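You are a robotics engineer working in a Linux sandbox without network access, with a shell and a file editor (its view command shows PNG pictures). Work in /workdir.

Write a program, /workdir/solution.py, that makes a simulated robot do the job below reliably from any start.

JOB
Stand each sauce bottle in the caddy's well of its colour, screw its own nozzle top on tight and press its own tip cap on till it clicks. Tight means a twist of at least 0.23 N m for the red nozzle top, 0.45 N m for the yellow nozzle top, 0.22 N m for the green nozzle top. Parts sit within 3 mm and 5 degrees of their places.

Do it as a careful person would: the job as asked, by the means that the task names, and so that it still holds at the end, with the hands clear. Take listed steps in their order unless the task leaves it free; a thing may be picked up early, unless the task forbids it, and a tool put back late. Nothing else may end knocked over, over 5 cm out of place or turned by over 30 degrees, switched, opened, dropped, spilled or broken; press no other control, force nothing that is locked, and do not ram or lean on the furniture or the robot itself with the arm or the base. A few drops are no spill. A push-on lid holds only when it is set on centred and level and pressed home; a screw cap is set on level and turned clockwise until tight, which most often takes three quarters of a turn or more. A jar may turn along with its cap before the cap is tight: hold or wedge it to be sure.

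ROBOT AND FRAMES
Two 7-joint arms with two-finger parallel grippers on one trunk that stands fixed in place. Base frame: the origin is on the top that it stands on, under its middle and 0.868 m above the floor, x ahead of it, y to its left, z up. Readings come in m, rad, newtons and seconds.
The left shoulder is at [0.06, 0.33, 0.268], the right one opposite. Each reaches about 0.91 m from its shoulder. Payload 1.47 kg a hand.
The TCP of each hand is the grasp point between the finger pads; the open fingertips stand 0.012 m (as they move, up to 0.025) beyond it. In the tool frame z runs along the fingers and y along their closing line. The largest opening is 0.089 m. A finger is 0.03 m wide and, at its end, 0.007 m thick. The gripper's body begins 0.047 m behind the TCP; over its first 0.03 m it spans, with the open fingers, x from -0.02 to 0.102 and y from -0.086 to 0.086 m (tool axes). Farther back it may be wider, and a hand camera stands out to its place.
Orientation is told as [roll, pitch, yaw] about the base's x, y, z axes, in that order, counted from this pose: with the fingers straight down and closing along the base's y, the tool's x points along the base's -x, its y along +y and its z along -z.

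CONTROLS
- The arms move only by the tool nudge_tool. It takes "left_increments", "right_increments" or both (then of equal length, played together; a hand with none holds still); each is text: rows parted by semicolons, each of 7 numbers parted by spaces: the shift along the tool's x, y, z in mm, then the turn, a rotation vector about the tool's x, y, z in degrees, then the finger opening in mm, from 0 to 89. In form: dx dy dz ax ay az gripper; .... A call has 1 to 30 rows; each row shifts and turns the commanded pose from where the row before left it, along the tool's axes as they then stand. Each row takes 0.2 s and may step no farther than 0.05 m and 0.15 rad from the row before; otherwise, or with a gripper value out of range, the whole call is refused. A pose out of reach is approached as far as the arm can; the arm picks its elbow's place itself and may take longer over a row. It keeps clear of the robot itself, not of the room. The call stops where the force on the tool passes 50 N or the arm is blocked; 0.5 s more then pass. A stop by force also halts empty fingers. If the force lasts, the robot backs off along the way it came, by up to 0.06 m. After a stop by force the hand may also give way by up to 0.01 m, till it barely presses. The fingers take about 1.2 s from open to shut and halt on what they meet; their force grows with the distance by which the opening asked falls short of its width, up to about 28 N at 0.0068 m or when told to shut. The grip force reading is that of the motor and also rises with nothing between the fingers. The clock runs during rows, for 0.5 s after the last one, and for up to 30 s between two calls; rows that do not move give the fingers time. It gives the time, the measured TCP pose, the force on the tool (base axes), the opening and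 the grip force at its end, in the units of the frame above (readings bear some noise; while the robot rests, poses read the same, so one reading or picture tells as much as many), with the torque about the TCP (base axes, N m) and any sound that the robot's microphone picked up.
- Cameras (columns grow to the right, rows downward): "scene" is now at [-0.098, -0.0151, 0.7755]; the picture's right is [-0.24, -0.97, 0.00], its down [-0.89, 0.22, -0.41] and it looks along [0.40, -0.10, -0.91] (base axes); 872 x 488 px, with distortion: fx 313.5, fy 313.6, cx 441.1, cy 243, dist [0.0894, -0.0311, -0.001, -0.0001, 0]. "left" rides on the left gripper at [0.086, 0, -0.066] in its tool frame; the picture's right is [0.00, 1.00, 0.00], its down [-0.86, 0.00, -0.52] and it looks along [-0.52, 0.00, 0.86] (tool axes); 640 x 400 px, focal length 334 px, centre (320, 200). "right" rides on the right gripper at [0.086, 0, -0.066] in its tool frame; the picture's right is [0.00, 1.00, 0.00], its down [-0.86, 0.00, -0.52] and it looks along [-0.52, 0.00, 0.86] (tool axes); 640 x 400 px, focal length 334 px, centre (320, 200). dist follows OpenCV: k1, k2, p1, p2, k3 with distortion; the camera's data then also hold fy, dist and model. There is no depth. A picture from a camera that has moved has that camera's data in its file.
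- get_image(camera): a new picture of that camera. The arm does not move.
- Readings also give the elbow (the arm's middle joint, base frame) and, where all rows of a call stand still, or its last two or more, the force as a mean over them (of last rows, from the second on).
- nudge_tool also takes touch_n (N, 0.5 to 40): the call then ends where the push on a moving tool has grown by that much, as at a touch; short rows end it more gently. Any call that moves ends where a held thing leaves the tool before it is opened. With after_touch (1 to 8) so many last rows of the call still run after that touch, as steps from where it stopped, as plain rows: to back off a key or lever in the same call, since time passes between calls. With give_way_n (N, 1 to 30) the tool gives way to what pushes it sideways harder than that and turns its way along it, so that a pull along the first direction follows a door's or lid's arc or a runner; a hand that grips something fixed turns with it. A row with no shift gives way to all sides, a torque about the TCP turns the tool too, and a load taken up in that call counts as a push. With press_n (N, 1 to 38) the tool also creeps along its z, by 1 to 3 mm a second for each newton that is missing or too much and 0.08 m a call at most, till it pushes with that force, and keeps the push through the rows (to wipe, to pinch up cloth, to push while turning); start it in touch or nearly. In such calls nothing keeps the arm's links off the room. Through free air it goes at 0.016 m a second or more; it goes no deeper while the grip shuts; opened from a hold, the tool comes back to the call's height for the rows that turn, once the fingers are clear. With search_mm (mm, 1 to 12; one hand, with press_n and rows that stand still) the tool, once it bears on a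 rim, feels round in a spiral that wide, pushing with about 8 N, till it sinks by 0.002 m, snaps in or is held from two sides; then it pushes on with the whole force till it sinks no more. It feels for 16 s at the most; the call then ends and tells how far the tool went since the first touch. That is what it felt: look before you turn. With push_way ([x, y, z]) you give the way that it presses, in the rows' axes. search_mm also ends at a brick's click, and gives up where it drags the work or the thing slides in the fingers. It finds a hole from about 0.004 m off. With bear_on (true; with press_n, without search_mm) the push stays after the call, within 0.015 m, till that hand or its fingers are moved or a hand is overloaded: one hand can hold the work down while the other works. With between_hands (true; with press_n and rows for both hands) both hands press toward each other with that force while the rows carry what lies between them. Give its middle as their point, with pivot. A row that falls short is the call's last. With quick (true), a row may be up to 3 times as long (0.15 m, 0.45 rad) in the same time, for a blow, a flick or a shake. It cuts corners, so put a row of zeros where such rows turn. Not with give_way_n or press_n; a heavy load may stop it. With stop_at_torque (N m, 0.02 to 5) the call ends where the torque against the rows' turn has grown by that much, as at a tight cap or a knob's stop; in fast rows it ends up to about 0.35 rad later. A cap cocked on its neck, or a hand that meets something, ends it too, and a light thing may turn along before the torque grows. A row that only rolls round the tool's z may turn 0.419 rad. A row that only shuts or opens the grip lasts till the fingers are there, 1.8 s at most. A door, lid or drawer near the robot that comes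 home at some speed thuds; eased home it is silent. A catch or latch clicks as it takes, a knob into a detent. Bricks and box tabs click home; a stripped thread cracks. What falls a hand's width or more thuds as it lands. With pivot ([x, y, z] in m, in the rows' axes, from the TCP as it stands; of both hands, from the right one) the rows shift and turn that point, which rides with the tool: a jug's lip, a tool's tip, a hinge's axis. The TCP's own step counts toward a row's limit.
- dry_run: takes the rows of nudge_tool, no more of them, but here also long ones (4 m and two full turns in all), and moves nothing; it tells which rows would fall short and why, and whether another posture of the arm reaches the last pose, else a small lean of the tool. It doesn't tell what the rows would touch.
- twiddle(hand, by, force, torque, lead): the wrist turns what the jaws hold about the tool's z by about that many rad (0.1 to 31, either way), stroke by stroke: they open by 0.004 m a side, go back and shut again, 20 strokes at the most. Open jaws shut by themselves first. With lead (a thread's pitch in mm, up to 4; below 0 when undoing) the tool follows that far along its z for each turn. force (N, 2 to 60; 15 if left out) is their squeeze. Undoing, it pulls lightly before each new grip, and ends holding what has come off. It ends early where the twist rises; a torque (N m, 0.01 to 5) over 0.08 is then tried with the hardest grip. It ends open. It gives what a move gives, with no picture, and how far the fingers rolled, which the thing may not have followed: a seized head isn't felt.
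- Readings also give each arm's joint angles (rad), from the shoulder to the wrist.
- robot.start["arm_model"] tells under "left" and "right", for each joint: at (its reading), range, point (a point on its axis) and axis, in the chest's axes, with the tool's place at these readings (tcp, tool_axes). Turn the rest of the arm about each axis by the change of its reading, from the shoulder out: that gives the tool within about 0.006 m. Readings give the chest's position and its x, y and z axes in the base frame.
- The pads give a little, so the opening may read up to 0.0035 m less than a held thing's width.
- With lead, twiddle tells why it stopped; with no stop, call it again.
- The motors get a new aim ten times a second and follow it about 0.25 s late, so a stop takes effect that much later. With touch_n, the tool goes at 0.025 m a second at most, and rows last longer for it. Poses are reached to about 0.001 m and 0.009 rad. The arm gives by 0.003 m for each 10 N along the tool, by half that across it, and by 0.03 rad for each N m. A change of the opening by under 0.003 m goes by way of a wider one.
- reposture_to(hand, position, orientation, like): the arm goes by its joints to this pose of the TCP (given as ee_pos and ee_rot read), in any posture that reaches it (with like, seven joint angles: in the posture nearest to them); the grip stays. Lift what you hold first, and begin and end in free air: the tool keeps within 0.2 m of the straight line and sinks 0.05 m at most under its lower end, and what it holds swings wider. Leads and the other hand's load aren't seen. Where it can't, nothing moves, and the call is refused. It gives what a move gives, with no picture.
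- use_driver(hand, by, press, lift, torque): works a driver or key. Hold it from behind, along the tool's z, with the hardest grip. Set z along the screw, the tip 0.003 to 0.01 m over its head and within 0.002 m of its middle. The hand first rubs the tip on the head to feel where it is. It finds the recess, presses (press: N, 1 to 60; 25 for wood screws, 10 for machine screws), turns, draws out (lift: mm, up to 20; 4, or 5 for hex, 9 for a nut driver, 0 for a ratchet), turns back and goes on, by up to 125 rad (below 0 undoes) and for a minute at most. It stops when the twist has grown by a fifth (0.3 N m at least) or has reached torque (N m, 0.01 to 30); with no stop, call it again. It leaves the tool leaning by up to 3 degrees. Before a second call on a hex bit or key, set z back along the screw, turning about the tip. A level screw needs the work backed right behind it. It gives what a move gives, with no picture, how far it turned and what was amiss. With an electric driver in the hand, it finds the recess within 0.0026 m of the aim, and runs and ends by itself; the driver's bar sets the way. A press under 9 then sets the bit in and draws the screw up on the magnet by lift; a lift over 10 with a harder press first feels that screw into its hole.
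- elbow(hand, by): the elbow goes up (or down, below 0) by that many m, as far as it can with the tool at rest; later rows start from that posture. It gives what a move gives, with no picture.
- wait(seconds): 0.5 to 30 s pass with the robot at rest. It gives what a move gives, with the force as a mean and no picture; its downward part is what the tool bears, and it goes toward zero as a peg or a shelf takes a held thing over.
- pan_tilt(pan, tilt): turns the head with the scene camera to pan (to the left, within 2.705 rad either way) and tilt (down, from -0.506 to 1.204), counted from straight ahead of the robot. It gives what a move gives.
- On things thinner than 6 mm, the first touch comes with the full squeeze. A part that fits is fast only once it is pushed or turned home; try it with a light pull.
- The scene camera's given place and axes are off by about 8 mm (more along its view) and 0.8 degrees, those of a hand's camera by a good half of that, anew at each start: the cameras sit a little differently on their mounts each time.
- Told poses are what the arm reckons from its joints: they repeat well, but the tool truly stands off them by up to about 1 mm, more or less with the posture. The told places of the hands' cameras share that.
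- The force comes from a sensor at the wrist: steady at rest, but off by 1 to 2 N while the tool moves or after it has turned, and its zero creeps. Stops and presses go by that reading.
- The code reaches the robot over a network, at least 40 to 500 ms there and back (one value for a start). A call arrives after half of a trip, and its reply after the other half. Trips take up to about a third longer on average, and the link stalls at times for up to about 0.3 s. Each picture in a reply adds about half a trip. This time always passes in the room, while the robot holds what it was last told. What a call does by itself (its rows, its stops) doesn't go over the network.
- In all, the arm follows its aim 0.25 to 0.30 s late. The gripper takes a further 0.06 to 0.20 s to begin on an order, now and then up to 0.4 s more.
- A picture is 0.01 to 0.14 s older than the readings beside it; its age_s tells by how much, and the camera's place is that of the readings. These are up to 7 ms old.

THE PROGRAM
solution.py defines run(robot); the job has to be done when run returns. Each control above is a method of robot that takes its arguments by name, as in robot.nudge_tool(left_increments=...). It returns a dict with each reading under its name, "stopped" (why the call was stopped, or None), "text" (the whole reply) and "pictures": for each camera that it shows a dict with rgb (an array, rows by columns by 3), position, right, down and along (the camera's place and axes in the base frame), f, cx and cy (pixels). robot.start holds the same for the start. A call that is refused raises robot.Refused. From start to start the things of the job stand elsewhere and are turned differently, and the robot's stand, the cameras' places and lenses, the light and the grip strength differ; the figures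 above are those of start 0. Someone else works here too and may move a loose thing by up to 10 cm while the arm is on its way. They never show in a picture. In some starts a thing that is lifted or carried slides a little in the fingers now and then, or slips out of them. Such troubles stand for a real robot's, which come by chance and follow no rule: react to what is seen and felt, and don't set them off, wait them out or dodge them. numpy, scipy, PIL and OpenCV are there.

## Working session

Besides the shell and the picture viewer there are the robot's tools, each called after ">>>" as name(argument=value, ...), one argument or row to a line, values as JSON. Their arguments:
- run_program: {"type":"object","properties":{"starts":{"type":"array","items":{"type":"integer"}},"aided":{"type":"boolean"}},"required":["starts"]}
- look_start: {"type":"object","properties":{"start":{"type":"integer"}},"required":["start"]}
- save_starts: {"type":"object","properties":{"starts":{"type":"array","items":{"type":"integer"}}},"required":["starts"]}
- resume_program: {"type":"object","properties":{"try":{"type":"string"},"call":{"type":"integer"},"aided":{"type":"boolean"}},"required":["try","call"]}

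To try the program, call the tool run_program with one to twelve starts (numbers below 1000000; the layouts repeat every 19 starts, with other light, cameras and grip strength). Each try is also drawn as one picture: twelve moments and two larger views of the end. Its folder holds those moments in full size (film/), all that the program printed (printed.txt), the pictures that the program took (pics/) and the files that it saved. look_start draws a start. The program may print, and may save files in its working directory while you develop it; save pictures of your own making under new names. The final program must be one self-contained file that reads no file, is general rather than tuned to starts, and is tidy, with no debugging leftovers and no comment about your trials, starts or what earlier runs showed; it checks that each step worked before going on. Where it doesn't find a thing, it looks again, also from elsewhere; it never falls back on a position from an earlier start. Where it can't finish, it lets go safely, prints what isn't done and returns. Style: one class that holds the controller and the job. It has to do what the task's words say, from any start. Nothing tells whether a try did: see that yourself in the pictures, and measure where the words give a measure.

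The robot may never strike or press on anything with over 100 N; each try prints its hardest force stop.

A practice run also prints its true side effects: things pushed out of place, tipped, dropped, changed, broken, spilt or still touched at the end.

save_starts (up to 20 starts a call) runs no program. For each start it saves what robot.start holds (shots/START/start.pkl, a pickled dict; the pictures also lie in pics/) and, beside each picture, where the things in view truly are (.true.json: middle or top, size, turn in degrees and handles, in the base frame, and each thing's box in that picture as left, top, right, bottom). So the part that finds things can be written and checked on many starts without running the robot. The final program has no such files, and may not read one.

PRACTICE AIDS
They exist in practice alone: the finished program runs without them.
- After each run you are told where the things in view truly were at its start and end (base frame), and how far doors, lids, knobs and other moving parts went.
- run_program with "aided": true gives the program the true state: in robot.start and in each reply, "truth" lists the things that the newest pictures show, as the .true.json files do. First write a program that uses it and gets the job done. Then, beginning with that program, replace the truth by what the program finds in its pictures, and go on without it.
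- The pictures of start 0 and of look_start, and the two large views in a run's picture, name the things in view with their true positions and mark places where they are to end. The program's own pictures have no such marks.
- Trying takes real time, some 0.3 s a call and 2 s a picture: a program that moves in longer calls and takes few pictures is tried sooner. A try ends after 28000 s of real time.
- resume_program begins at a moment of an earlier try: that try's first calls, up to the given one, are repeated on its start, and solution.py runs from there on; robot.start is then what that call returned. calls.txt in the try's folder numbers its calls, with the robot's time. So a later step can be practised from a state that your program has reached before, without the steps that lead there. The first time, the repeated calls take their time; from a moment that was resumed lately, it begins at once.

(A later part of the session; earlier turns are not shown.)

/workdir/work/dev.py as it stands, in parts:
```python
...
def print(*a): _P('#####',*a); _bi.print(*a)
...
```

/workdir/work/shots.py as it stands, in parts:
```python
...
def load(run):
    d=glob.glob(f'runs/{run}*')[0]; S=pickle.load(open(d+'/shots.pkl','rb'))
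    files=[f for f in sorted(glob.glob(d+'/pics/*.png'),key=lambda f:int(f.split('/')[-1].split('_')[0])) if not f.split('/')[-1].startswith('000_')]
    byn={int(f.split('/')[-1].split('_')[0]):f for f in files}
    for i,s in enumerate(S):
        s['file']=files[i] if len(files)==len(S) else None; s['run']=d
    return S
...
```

```bash
cd /workdir && cat work/dev.py work/drop.py work/mock.py work/t19.py work/t8.py; cat work/build.sh work/xbuild.sh; ls runs | tail -40
```

```text
# ================= DEV HARNESS (not part of the final program) =================
import pickle as _pk, time as _tm, traceback as _tb, builtins as _bi
_F=open('out.txt','w'); _SH=[]; _N=[0]; _TR={}; _T0=_tm.time()
np.set_printoptions(precision=4,suppress=True,linewidth=250)
def _P(*a): _bi.print(*a,file=_F,flush=True)
def print(*a): _P('#####',*a); _bi.print(*a)
def _truth(o):
    tr=o.get('truth') or []
    if isinstance(tr,dict): tr=tr.get('things',[])
    return {t['name']:t for t in tr}
class _Rob:
    def __init__(s,r): s.r=r; s.start=r.start; s.Refused=r.Refused; s.job=None
    def __getattr__(s,n):
        def f(**k):
            _N[0]+=1
            if s.job and s.job.now.get('t',0)>2600: raise SystemError('dev time limit')
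            try: o=getattr(s.r,n)(**k)
            except s.r.Refused as e: _P(f'  {_N[0]} {n} REFUSED {e} {k}'); raise
            if n=='get_image':
                tr=_truth(o); _TR.update(tr); c=k['camera']; p=dict(o['pictures'][c]); p.pop('rgb'); j=s.job
                _SH.append(dict(n=_N[0],camera=c,pic=p,truth=tr,now={a:b for a,b in j.now.items() if a not in('pictures','arm_model','truth','text')},stack=[x.name for x in _tb.extract_stack() if x.filename==__file__ and x.name not in('w','f')][3:],
                    load={h:l and (l.part.kind,l.part.colour,l.foot.copy(),l.axis.copy()) for h,l in j.load.items()},mounts=dict(j.mounts),wells=dict(j.wells),parts={a:dict(vars(b),view=None) for a,b in j.parts.items()}))
                _P(f'  {_N[0]} pic {c}')
            elif n=='dry_run':
                if 'fall short' in o['text']: _P(f'  {_N[0]} dry_run',o['text'][:250])
            elif n!='wait' or s.job._feel:
                h=k.get('hand') or (n=='wait' and s.job.main) or ('left' if 'left_increments' in k else 'right'); rows=k.get(h+'_increments','')
                R=np.array([r.split() for r in rows.split(';')],float) if rows else None
                what=f'{len(R)}r {np.round(R[:,:6].sum(0),1).tolist()} g{R[-1,6]:.0f} '+' '.join(f'{a}={b}' for a,b in k.items() if 'incr' not in a) if rows else n[:6]+(f" dq={np.abs(np.array(k['like'])-o[h+'_joint angles']).max():.3f}" if 'like' in k else '')
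                ex=[l for l in o['text'].split('\n') if not l.startswith(('t:','left_','right_','chest','head','left joints','right joints','stopped','truth'))]
                _TR.update(_truth(o)); l=s.job.load[h]; t=l and _truth(o).get(s.job.name(l.part))
                if t:
                    T=pose(o[h+'_ee_pos'],Rotation.from_euler('xyz',o[h+'_ee_rot']).as_matrix()@DOWNWARD); ex.append(f"INHAND {np.round(1000*(np.array(t['centre'])-T[:3,3])@T[:3,:3]).astype(int).tolist()} tilt {t['tilt']}")
                _P(f"  {_N[0]} [{o['t']:.1f}|{_tm.time()-_T0:.0f}] {h[0]} {what} -> {o[h+'_ee_pos']} {o[h+'_ee_rot']} F{o[h+'_force']} T{o[h+'_ft_torque']} w{o[h+'_width']} q{np.round(o[h+'_joint angles'],2).tolist()}",('STOP '+o['stopped'][:130]) if o['stopped'] else '',*ex)
            return o
        return f
def _err(j,p):
    t=_TR.get(j.name(p))
    if p.foot is None or not t: return f'{j.name(p)}: {p.foot}'
    return f"{j.name(p)}: err {np.round(1000*(p.foot+p.axis*j.shapes[p.kind].height/2-t['centre']),1)} true {t['centre']} tilt {t['tilt']}"
def _wrap(name,after=None):
    g=getattr(SauceBottleJob,name)
    def w(j,*a,**k):
        lab=' '.join(j.name(x) if isinstance(x,Record) and hasattr(x,'kind') else x for x in a if isinstance(x,str) or hasattr(x,'kind'))
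        if after is None: _P(f'== {name} {lab} (call {_N[0]}, cpu {_tm.process_time():.0f})')
        r=g(j,*a,**k)
        if after: after(j,r,*a)
        return r
    setattr(SauceBottleJob,name,w)
for _n in 'survey relay take pick set_down stand_bottle set_top tighten hold_bottle press_cap line_up insert clear_hands look_at'.split():
    if hasattr(SauceBottleJob,_n): _wrap(_n)
_wrap('notice',lambda j,r,v:_P('     seen',v.camera,'; '.join(f"{p.colour[0]}{p.kind[0]} {p.score:.2f} e{1000*p.error:.1f} "+(f"tilt{np.degrees(np.arccos(p.axis[2].clip(-1,1))):.0f}/{_TR.get(j.name(p),{}).get('tilt')} az{np.degrees(bearing(p.axis)):.0f} " if p.lost_at is not None else '')+(str(np.round(1000*(p.foot+p.axis*j.shapes[p.kind].height/2-_TR[j.name(p)]['centre'])).astype(int)) if j.name(p) in _TR else str(p.foot)) for p in r)))
_wrap('calibrate',lambda j,r,v:_P('     mount',j.mounts[j.main][:3,3],Rotation.from_matrix(j.mounts[j.main][:3,:3]).as_rotvec(),j.wells,_TR.get('bottle caddy',{}).get('centre')))
_wrap('measure',lambda j,r,c,v:_P('     measure well',j.wells[c],_TR.get('bottle caddy',{}).get('centre'),[_err(j,p) for p in j.stack(c)],[round(j.agreement(x,j.stack(c)),2) for x in v if j.stack(c)]))
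def _g(j,r,h,v):
    l=j.load[h]; T=j.tool(h); p=Record(kind=l.part.kind,colour=l.part.colour,foot=moved(T,l.foot[None])[0],axis=T[:3,:3]@l.axis)
    _P('     gauge',np.round(1000*l.foot,2),f'pitch {np.degrees(np.arctan2(l.axis[0],-l.axis[2])):.1f} agree {j.agreement(v,[p]):.2f} score {r:.2f}',_err(j,p))
_wrap('gauge',_g)
SauceBottleJob._feel=False
_cs=SauceBottleJob.feel
def _cs2(j,h):
    j._feel=True
    try: r=_cs(j,h)
    finally: j._feel=False
    l=j.load[h]; st=j.stack(l.part.colour); a=_TR.get(j.name(l.part)); b=st and _TR.get(j.name(st[-1]))
    _P('     contact side',r,'true',a and a['centre'],b and b['centre']); return r
SauceBottleJob.feel=_cs2
def run(robot):
    r=_Rob(robot); _TR.update(_truth(robot.start)); j=r.job=SauceBottleJob(r)
    try: j.run()
    except Exception: _P(_tb.format_exc()); _bi.print(_tb.format_exc()[-600:])
    finally: _pk.dump(_SH,open('shots.pkl','wb')); _P('cpu',_tm.process_time(),'rss',__import__('resource').getrusage(0).ru_maxrss//1000)

# ---- dev only: drop some of the parts once, just after they were lifted
_pk0=SauceBottleJob.pick; _DR=set()
def _pk1(j,h,part,way):
    ok=_pk0(j,h,part,way)
    if not hasattr(j,'_rng'): j._rng=np.random.default_rng(int(j.robot.start['pictures']['scene']['rgb'].sum()))
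    if ok and j.name(part) not in _DR and len(_DR)<99:
        _DR.add(j.name(part))
        if j._rng.random()<{'cap':0.7,'top':0.35,'bottle':0.25}[part.kind]:
            T=j.tool(h); d=np.r_[j.wells[part.colour]-T[:2,3],0]; d*=j._rng.choice([0,0.012,0.025])/length(d)
            w=j.width(h)+0.008; st=np.r_[d@T[:3,:3],0,0,0]
            _P('!!!!! DROP',j.name(part),T[:3,3],d); _bi.print('DROP',j.name(part))
            j.command('nudge_tool',**{h+'_increments':'; '.join([j.row(st,0)]+[j.row(st,w)]*3+[j.row(0*st,w),j.row(0*st,0)])})
            _P('!!!!! drop not noticed')
    return ok
SauceBottleJob.pick=_pk1
import sys,pickle,time,numpy as np
sys.path.insert(0,'src')
import job as J
from job import *
if not hasattr(SauceBottleJob,'model_shape'):
    SauceBottleJob.model_shape=lambda s,k: Record(radius=max(r for r,h in OUTLINES[k])/1000,height=OUTLINES[k][-1][1]/1000)
LAY=pickle.load(open('work/lay.pkl','rb'))
def setq(j,h,q):
    j.now[h+'_joint angles']=list(q); T=j.tool_at(h,np.array(q))[0]
    j.now[h+'_ee_pos']=T[:3,3]; j.now[h+'_ee_rot']=Rotation.from_matrix(T[:3,:3]@DOWNWARD).as_euler('xyz')
def make(s):
    st=pickle.load(open(f'shots/{s}/start.pkl','rb')); j=SauceBottleJob(Record(start=st,Refused=KeyError)); T=LAY[s]
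    for (k,c),p in j.parts.items():
        t=T.get(f'{c} {NAMES[k]}')
        if t: p.foot=np.r_[t['centre'][:2],0.]; p.error=0.001
    b=np.array(T['large wooden board']['centre'][:2]); cd=np.array(T['bottle caddy']['centre'][:2]) if 'bottle caddy' in T else b-[0.319,0.067]
    j.wells={c:cd+[0,d] for c,d in zip(COLOURS,(0.088,0,-0.088))}
    g=np.indices(MAP_SIZE).transpose(1,2,0)*MAP_CELL+MAP_CORNER
    j.board=(np.abs(g-b)<[0.2245,0.287]).all(-1); j.board_distance=distance_transform_edt(~j.board)*MAP_CELL
    return j
import sys; sys.path.insert(0,'work')
from shots import *
S=load('026_start21')
s=[s for s in S if s['n']<500][-1]; j,v,im=job_at(s)
j.load['right']=None
t=j.parts['top','green']; b=j.parts['bottle','green']; t.stage='set'; t.foot=np.r_[b.foot[:2],0.145]; t.axis=UP
for p in j.parts.values(): print(j.name(p),p.stage,p.foot,p.error)
m=make(2); j.board_distance=m.board_distance
setq(j,'right',[-1.49,-0.99,0.5,2.13,0.44,1.91,1.99])
rot=facing(*(g.ravel() for g in np.meshgrid(np.linspace(-np.pi,np.pi,36,False),(1.48,1.42))))
goals=pose(np.r_[b.foot[:2],0.104]-0.008*rot[:,:,2],rot)
for skip in ([b,t],[b,t,j.parts['bottle','yellow']],list(j.parts.values())):
  for k in range(3):
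    W=j.descents('left',goals,0.074,0.2,skip); print(len(skip),len(W),[(round(heading(w.goal),2),round(w.effort,1)) for w in W[:8]])
import sys,re; sys.path.insert(0,'work')
from shots import *
def cases(runs):
    for run in runs:
        S=load(run); first={}
        for s in S:
            l=s['load']['right']
            if not l: first={}; continue
            if s['camera']!='right': continue
            first.setdefault(l[:2],l)
            yield run,s,first[l[:2]]
if __name__=='__main__':
    rng=np.random.default_rng(0); pert=float(sys.argv[1]); R={}; ims=[]
    for run,s,l0 in cases(sys.argv[2:]):
        j,v,im=job_at(s); l=j.load['right']; l.foot,l.axis=l0[2].copy(),l0[3].copy()
        if pert:
            t=spin(np.array([0,rng.normal()*0.1*pert,0])); pad=np.array([0,0,0.01]); l.foot=t@(l.foot-pad)+pad+rng.normal(size=3)*(0.003,0,0.004)*pert; l.axis=t@l.axis
        t0=time.time(); sc=j.gauge('right',v); dt=time.time()-t0
        p=held(j,'right'); T=j.tool('right'); tr=s['truth'].get(j.name(l.part))
        e=1000*(p.foot+p.axis*j.shapes[p.kind].height/2-tr['centre'])@T[:3,:3] if tr else np.zeros(3)
        dp=np.degrees(np.arctan2(l.axis[0],-l.axis[2])-np.arctan2(l0[3][0],-l0[3][2]))
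        R.setdefault((p.kind,run),[]).append(np.r_[1000*(l.foot-l0[2]),dp,e,sc])
    for k,v in sorted(R.items()):
        v=np.array(v); print(k,len(v),'dfoot/dpitch/err/score mean',v.mean(0),'sd',v.std(0)[:4],'max',np.abs(v[:,:4]).max(0),'minscore %.2f'%v[:,-1].min())
    print(dt)
#!/bin/bash
cd /workdir && cat src/job.py work/dev.py > solution.py && python3 -m py_compile solution.py && echo built
#!/bin/bash
# xbuild.sh EXPERIMENT.py : job + dev harness + embedded arm model + experiment(j, robot)
cd /workdir && cat src/job.py work/dev.py > solution.py && python3 - >> solution.py <<'PY'
import pickle,numpy as np,json
st=pickle.load(open('shots/0/start.pkl','rb'))
print('_ARM='+json.dumps(st['arm_model'],default=lambda a:np.asarray(a).tolist()).replace('false','False'))
print('''
def run(robot):
    r=_Rob(robot); r.start=dict(robot.start); r.start.setdefault('arm_model',_ARM); _TR.update(_truth(robot.start)); j=r.job=SauceBottleJob(r)
    try: experiment(j,r)
    except Exception: _P(_tb.format_exc()); _bi.print(_tb.format_exc()[-600:])
    finally: _pk.dump(_SH,open('shots.pkl','wb'))
''')
PY
cat $1 >> solution.py && python3 -m py_compile solution.py && echo built
017_start6
018_start0
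018_start9
019_start20
019_start21
019_start22
019_start23
019_start24
019_start26
019_start27
019_start29
019_start31
019_start34
020_start29
021_start31
022_start29
023_start31
024_start11
024_start13
024_start14
024_start16
024_start17
024_start20
024_start22
024_start24
024_start27
024_start29
024_start31
024_start34
025_start5
026_start0
026_start18
026_start20
026_start21
026_start22
026_start23
026_start24
026_start31
026_start6
026_start9
```

```bash
cd /workdir && python3 - <<'E'
import pickle,numpy as np
L=pickle.load(open('work/lay.pkl','rb'))
T=L[0] if isinstance(L,(list,dict)) else None
for k,v in T.items(): print(k,{a:b for a,b in v.items() if a in('centre','size','turn','tilt','top')})
print()
for s in range(19):
    T=L[s]; b=np.array(T['large wooden board']['centre'][:2]); out=[]
    for k,v in T.items():
        if not any(x in k for x in('bottle','nozzle','tip cap','board')) and 'centre' in v:
            out.append((k,np.round(np.array(v['centre'][:2])-b,3).tolist(),v.get('turn')))
    print(s,b,out)
E
cat work/shots.py | head -50; grep -h "measure well" runs/02[46]_*/out.txt | grep nozzle | head -20 | cut -c1-330
```

```text
red sauce bottle {'centre': [0.213, -0.375, 0.073], 'size': [0.052, 0.052, 0.145], 'tilt': 0}
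yellow sauce bottle {'centre': [0.273, 0.143, 0.073], 'size': [0.052, 0.052, 0.145], 'tilt': 0}
green sauce bottle {'centre': [0.169, 0.016, 0.073], 'size': [0.052, 0.052, 0.145], 'tilt': 0}
red nozzle top {'centre': [0.144, 0.151, 0.025], 'size': [0.043, 0.043, 0.05], 'tilt': 0}
red tip cap {'centre': [0.245, -0.539, 0.011], 'size': [0.017, 0.017, 0.021], 'tilt': 0}
yellow nozzle top {'centre': [0.107, -0.455, 0.025], 'size': [0.043, 0.043, 0.05], 'tilt': 0}
yellow tip cap {'centre': [0.209, 0.278, 0.011], 'size': [0.017, 0.017, 0.021], 'tilt': 0}
green nozzle top {'centre': [0.3, -0.592, 0.025], 'size': [0.043, 0.043, 0.05], 'tilt': 0}
green tip cap {'centre': [0.291, -0.485, 0.011], 'size': [0.017, 0.017, 0.021], 'tilt': 0}
fork {'centre': [0.608, -0.075, 0.022], 'size': [0.177, 0.024, 0.02], 'tilt': 0}
large wooden board {'centre': [0.554, -0.113, 0.006], 'size': [0.574, 0.449, 0.012], 'tilt': 0}
slotted spoon {'centre': [0.48, -0.197, 0.022], 'size': [0.188, 0.048, 0.02], 'tilt': 0}
spoon {'centre': [0.628, -0.122, 0.018], 'size': [0.2, 0.034, 0.012], 'tilt': 0}

0 [ 0.554 -0.113] [('fork', [0.054, 0.038], None), ('slotted spoon', [-0.074, -0.084], None), ('spoon', [0.074, -0.009], None)]
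1 [ 0.605 -0.263] [('fork', [0.053, 0.038], None), ('slotted spoon', [-0.075, -0.084], None)]
2 [ 0.604 -0.263] [('fork', [0.054, 0.038], None), ('slotted spoon', [-0.074, -0.084], None)]
3 [ 0.605 -0.113] [('fork', [0.053, 0.038], None), ('slotted spoon', [-0.075, -0.084], None)]
4 [ 0.605 -0.113] [('fork', [0.053, 0.038], None), ('slotted spoon', [-0.075, -0.084], None)]
5 [ 0.605 -0.163] [('fork', [0.053, 0.038], None), ('slotted spoon', [-0.075, -0.084], None)]
6 [ 0.604 -0.163] [('fork', [0.054, 0.038], None), ('slotted spoon', [-0.074, -0.084], None)]
7 [ 0.604 -0.263] [('fork', [0.054, 0.038], None)]
8 [ 0.604 -0.213] [('fork', [0.054, 0.038], None), ('slotted spoon', [-0.074, -0.084], None)]
9 [ 0.605 -0.163] [('fork', [0.053, 0.038], None), ('slotted spoon', [-0.075, -0.084], None)]
10 [ 0.604 -0.163] [('fork', [0.054, 0.038], None), ('slotted spoon', [-0.074, -0.084], None)]
11 [ 0.605 -0.163] [('fork', [0.053, 0.038], None), ('slotted spoon', [-0.075, -0.084], None)]
12 [ 0.605 -0.163] [('fork', [0.053, 0.038], None), ('slotted spoon', [-0.075, -0.084], None), ('spoon', [0.073, -0.009], None)]
13 [ 0.605 -0.113] [('fork', [0.053, 0.038], None), ('slotted spoon', [-0.075, -0.084], None), ('spoon', [0.073, -0.009], None)]
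14 [ 0.604 -0.163] [('fork', [0.054, 0.038], None), ('slotted spoon', [-0.074, -0.084], None)]
15 [ 0.554 -0.113] [('fork', [0.054, 0.038], None), ('slotted spoon', [-0.074, -0.084], None)]
16 [ 0.605 -0.163] [('fork', [0.053, 0.038], None), ('slotted spoon', [-0.075, -0.084], None)]
17 [ 0.605 -0.163] [('fork', [0.053, 0.038], None), ('slotted spoon', [-0.075, -0.084], None)]
18 [ 0.605 -0.263] [('fork', [0.053, 0.038], None), ('slotted spoon', [-0.075, -0.084], None)]
import sys,glob,json,pickle
sys.path.insert(0,'work')
from mock import *
np.set_printoptions(precision=2,suppress=True,linewidth=220)
_J={}
def load(run):
    d=glob.glob(f'runs/{run}*')[0]; S=pickle.load(open(d+'/shots.pkl','rb'))
    files=[f for f in sorted(glob.glob(d+'/pics/*.png'),key=lambda f:int(f.split('/')[-1].split('_')[0])) if not f.split('/')[-1].startswith('000_')]
    byn={int(f.split('/')[-1].split('_')[0]):f for f in files}
    for i,s in enumerate(S):
        s['file']=files[i] if len(files)==len(S) else None; s['run']=d
    return S
def job_at(s):
    if 'j' not in _J: _J['j']=SauceBottleJob(Record(Refused=KeyError,start=pickle.load(open('shots/0/start.pkl','rb'))))
    j=_J['j']; j.now=dict(s['now']); j.mounts=dict(s['mounts']); j.wells=dict(s['wells'])
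    for k,v in s['parts'].items():
        for a,b in v.items(): setattr(j.parts[k],a,b.copy() if isinstance(b,np.ndarray) else b)
    for h,l in s['load'].items(): j.load[h]=l and Record(part=j.parts[l[0],l[1]],foot=l[2].copy(),axis=l[3].copy())
    p=dict(s['pic']); p['rgb']=cv2.imread(s['file'])[:,:,::-1].copy()
    return j,j.digest(s['camera'],p),p['rgb']
def draw(j,v,im,parts,col=(0,255,255),sc=1):
    for p in parts:
        m=j.silhouette(v,[p]); 
        for c in cv2.findContours(m,cv2.RETR_LIST,cv2.CHAIN_APPROX_NONE)[0]: cv2.polylines(im,[np.int32((c+0.5)*sc)],True,col,1)
def held(j,h):
    l=j.load[h]; T=j.tool(h); return Record(kind=l.part.kind,colour=l.part.colour,foot=moved(T,l.foot[None])[0],axis=T[:3,:3]@l.axis)
def sheet(ims,cols,out='work/m.png'):
    ims=list(ims)
    while len(ims)%cols: ims.append(ims[0]*0)
    cv2.imwrite(out,np.vstack([np.hstack(ims[i:i+cols]) for i in range(0,len(ims),cols)])[:,:,::-1])
if __name__=='__main__':
    S=load(sys.argv[1]); sc=float(sys.argv[2]); cols=int(sys.argv[3]); ns=list(map(int,sys.argv[4:])); ims=[]
    for s in S:
        if not ns: print(s['n'],s['camera'],s['file'],s['stack'][-4:]); continue
        if s['n'] in ns:
            j,v,im=job_at(s); im=cv2.resize(im,None,fx=sc,fy=sc,interpolation=cv2.INTER_AREA if sc<1 else cv2.INTER_CUBIC)
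            draw(j,v,im,[p for p in j.parts.values() if p.foot is not None]+[held(j,h) for h in HANDS if j.load[h]],sc=sc)
            im=cv2.resize(im,(int(640*sc),int(400*sc))); cv2.putText(im,str(s['n']),(3,16),0,0.6,(255,0,255),2); ims.append(im)
    if ns: sheet(ims,cols)
     measure well [ 0.2854 -0.3178] [0.285, -0.23, 0.026] ['green sauce bottle: err [ 0.8 -0.5 -0.5] true [0.283, -0.319, 0.08] tilt 0', 'green nozzle top: err [ 1.8 -0.1  2.7] true [0.283, -0.32, 0.17] tilt 0'] [np.float64(0.75)]
     measure well [ 0.2853 -0.3179] [0.285, -0.23, 0.026] ['green sauce bottle: err [ 0.5 -1.1 -0.5] true [0.285, -0.318, 0.08] tilt 0', 'green nozzle top: err [ 1.5 -1.7  4.6] true [0.285, -0.318, 0.17] tilt 0'] [np.float64(0.79)]
     measure well [ 0.2853 -0.3179] [0.285, -0.23, 0.026] ['green sauce bottle: err [-0.5  1.2 -0.5] true [0.287, -0.318, 0.08] tilt 0', 'green nozzle top: err [0.5 0.7 2.3] true [0.287, -0.318, 0.162] tilt 0'] [np.float64(0.9), np.float64(0.79)]
     measure well [ 0.2854 -0.2297] [0.285, -0.23, 0.026] ['yellow sauce bottle: err [ 0.4 -1.  -0.5] true [0.286, -0.229, 0.08] tilt 0', 'yellow nozzle top: err [ 1.  -0.9  2.7] true [0.286, -0.229, 0.17] tilt 0'] [np.float64(0.82)]
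     measure well [ 0.2853 -0.2297] [0.285, -0.23, 0.026] ['yellow sauce bottle: err [ 0.   0.3 -0.5] true [0.287, -0.228, 0.08] tilt 0', 'yellow nozzle top: err [0.7 0.3 2. ] true [0.287, -0.228, 0.162] tilt 0'] [np.float64(0.83), np.float64(0.83)]
     measure well [ 0.2853 -0.1417] [0.285, -0.23, 0.026] ['red sauce bottle: err [ 1.5 -2.4 -0.5] true [0.285, -0.14, 0.08] tilt 0', 'red nozzle top: err [ 1.5 -1.5  2.9] true [0.285, -0.14, 0.17] tilt 0'] [np.float64(0.82)]
     measure well [ 0.2853 -0.1418] [0.285, -0.23, 0.026] ['red sauce bottle: err [ 1.7 -2.9 -0.5] true [0.284, -0.14, 0.08] tilt 0', 'red nozzle top: err [ 1.8 -1.9  4.3] true [0.284, -0.14, 0.17] tilt 0'] [np.float64(0.8)]
     measure well [ 0.2853 -0.1414] [0.285, -0.23, 0.026] ['red sauce bottle: err [-0.2  0.3 -0.5] true [0.286, -0.14, 0.08] tilt 0', 'red nozzle top: err [-0.1  1.2  2. ] true [0.286, -0.14, 0.162] tilt 0'] [np.float64(0.75), np.float64(0.84)]
     measure well [ 0.2845 -0.2679] [0.285, -0.18, 0.026] ['green sauce bottle: err [-0.9 -1.  -0.5] true [0.286, -0.268, 0.08] tilt 0', 'green nozzle top: err [-0.3 -0.8  1. ] true [0.286, -0.268, 0.17] tilt 0'] [np.float64(0.85)]
     measure well [ 0.2844 -0.2679] [0.285, -0.18, 0.026] ['green sauce bottle: err [-1.  -0.8 -0.5] true [0.285, -0.268, 0.08] tilt 0', 'green nozzle top: err [-0.4 -0.6  1.4] true [0.285, -0.268, 0.17] tilt 0'] [np.float64(0.85)]
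     measure well [ 0.2858 -0.2683] [0.285, -0.18, 0.026] ['green sauce bottle: err [ 0.7  0.1 -0.5] true [0.285, -0.268, 0.08] tilt 0', 'green nozzle top: err [1.3 0.3 1.5] true [0.285, -0.268, 0.162] tilt 0'] [np.float64(0.83), np.float64(0.89)]
     measure well [ 0.285  -0.1803] [0.285, -0.18, 0.026] ['yellow sauce bottle: err [ 0.2  0.1 -0.5] true [0.286, -0.181, 0.08] tilt 0', 'yellow nozzle top: err [0.5 0.4 0.3] true [0.286, -0.181, 0.17] tilt 0'] [np.float64(0.83)]
     measure well [ 0.285  -0.1803] [0.285, -0.18, 0.026] ['yellow sauce bottle: err [ 0.4 -0.9 -0.5] true [0.285, -0.18, 0.08] tilt 0', 'yellow nozzle top: err [ 0.7 -0.5  0.9] true [0.285, -0.18, 0.17] tilt 0'] [np.float64(0.84)]
     measure well [ 0.2856 -0.1803] [0.285, -0.18, 0.026] ['yellow sauce bottle: err [ 0.3 -0.4 -0.5] true [0.285, -0.18, 0.08] tilt 0', 'yellow nozzle top: err [ 0.7 -0.1  1.4] true [0.285, -0.18, 0.162] tilt 0'] [np.float64(0.88), np.float64(0.88)]
     measure well [ 0.2849 -0.0922] [0.285, -0.18, 0.026] ['red sauce bottle: err [-0.2 -0.5 -0.5] true [0.287, -0.092, 0.08] tilt 0', 'red nozzle top: err [-0.4 -1.3  2.4] true [0.287, -0.092, 0.17] tilt 0'] [np.float64(0.86)]
     measure well [ 0.2849 -0.0922] [0.285, -0.18, 0.026] ['red sauce bottle: err [ 0.8 -1.8 -0.5] true [0.284, -0.091, 0.08] tilt 0', 'red nozzle top: err [ 0.6 -2.7  3.3] true [0.284, -0.091, 0.17] tilt 0'] [np.float64(0.83)]
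     measure well [ 0.2856 -0.0922] [0.285, -0.18, 0.026] ['red sauce bottle: err [ 0.9 -0.6 -0.5] true [0.285, -0.091, 0.08] tilt 0', 'red nozzle top: err [ 0.8 -1.4  1.8] true [0.285, -0.091, 0.162] tilt 0'] [np.float64(0.7), np.float64(0.89)]
     measure well [ 0.2843 -0.3188] [0.285, -0.23, 0.026] ['green sauce bottle: err [-0.1 -1.4 -0.5] true [0.285, -0.319, 0.08] tilt 0', 'green nozzle top: err [-0.3 -1.7  2. ] true [0.285, -0.319, 0.17] tilt 0'] [np.float64(0.78)]
     measure well [ 0.2844 -0.3188] [0.285, -0.23, 0.026] ['green sauce bottle: err [ 0.8 -2.3 -0.5] true [0.284, -0.318, 0.08] tilt 0', 'green nozzle top: err [-0.4 -2.5  3.6] true [0.285, -0.318, 0.17] tilt 0'] [np.float64(0.8)]
     measure well [ 0.2847 -0.3186] [0.285, -0.23, 0.026] ['green sauce bottle: err [ 0.2 -0.3 -0.5] true [0.285, -0.318, 0.08] tilt 0', 'green nozzle top: err [-0.  -0.6  2.3] true [0.285, -0.318, 0.162] tilt 0'] [np.float64(0.87), np.float64(0.86)]
```

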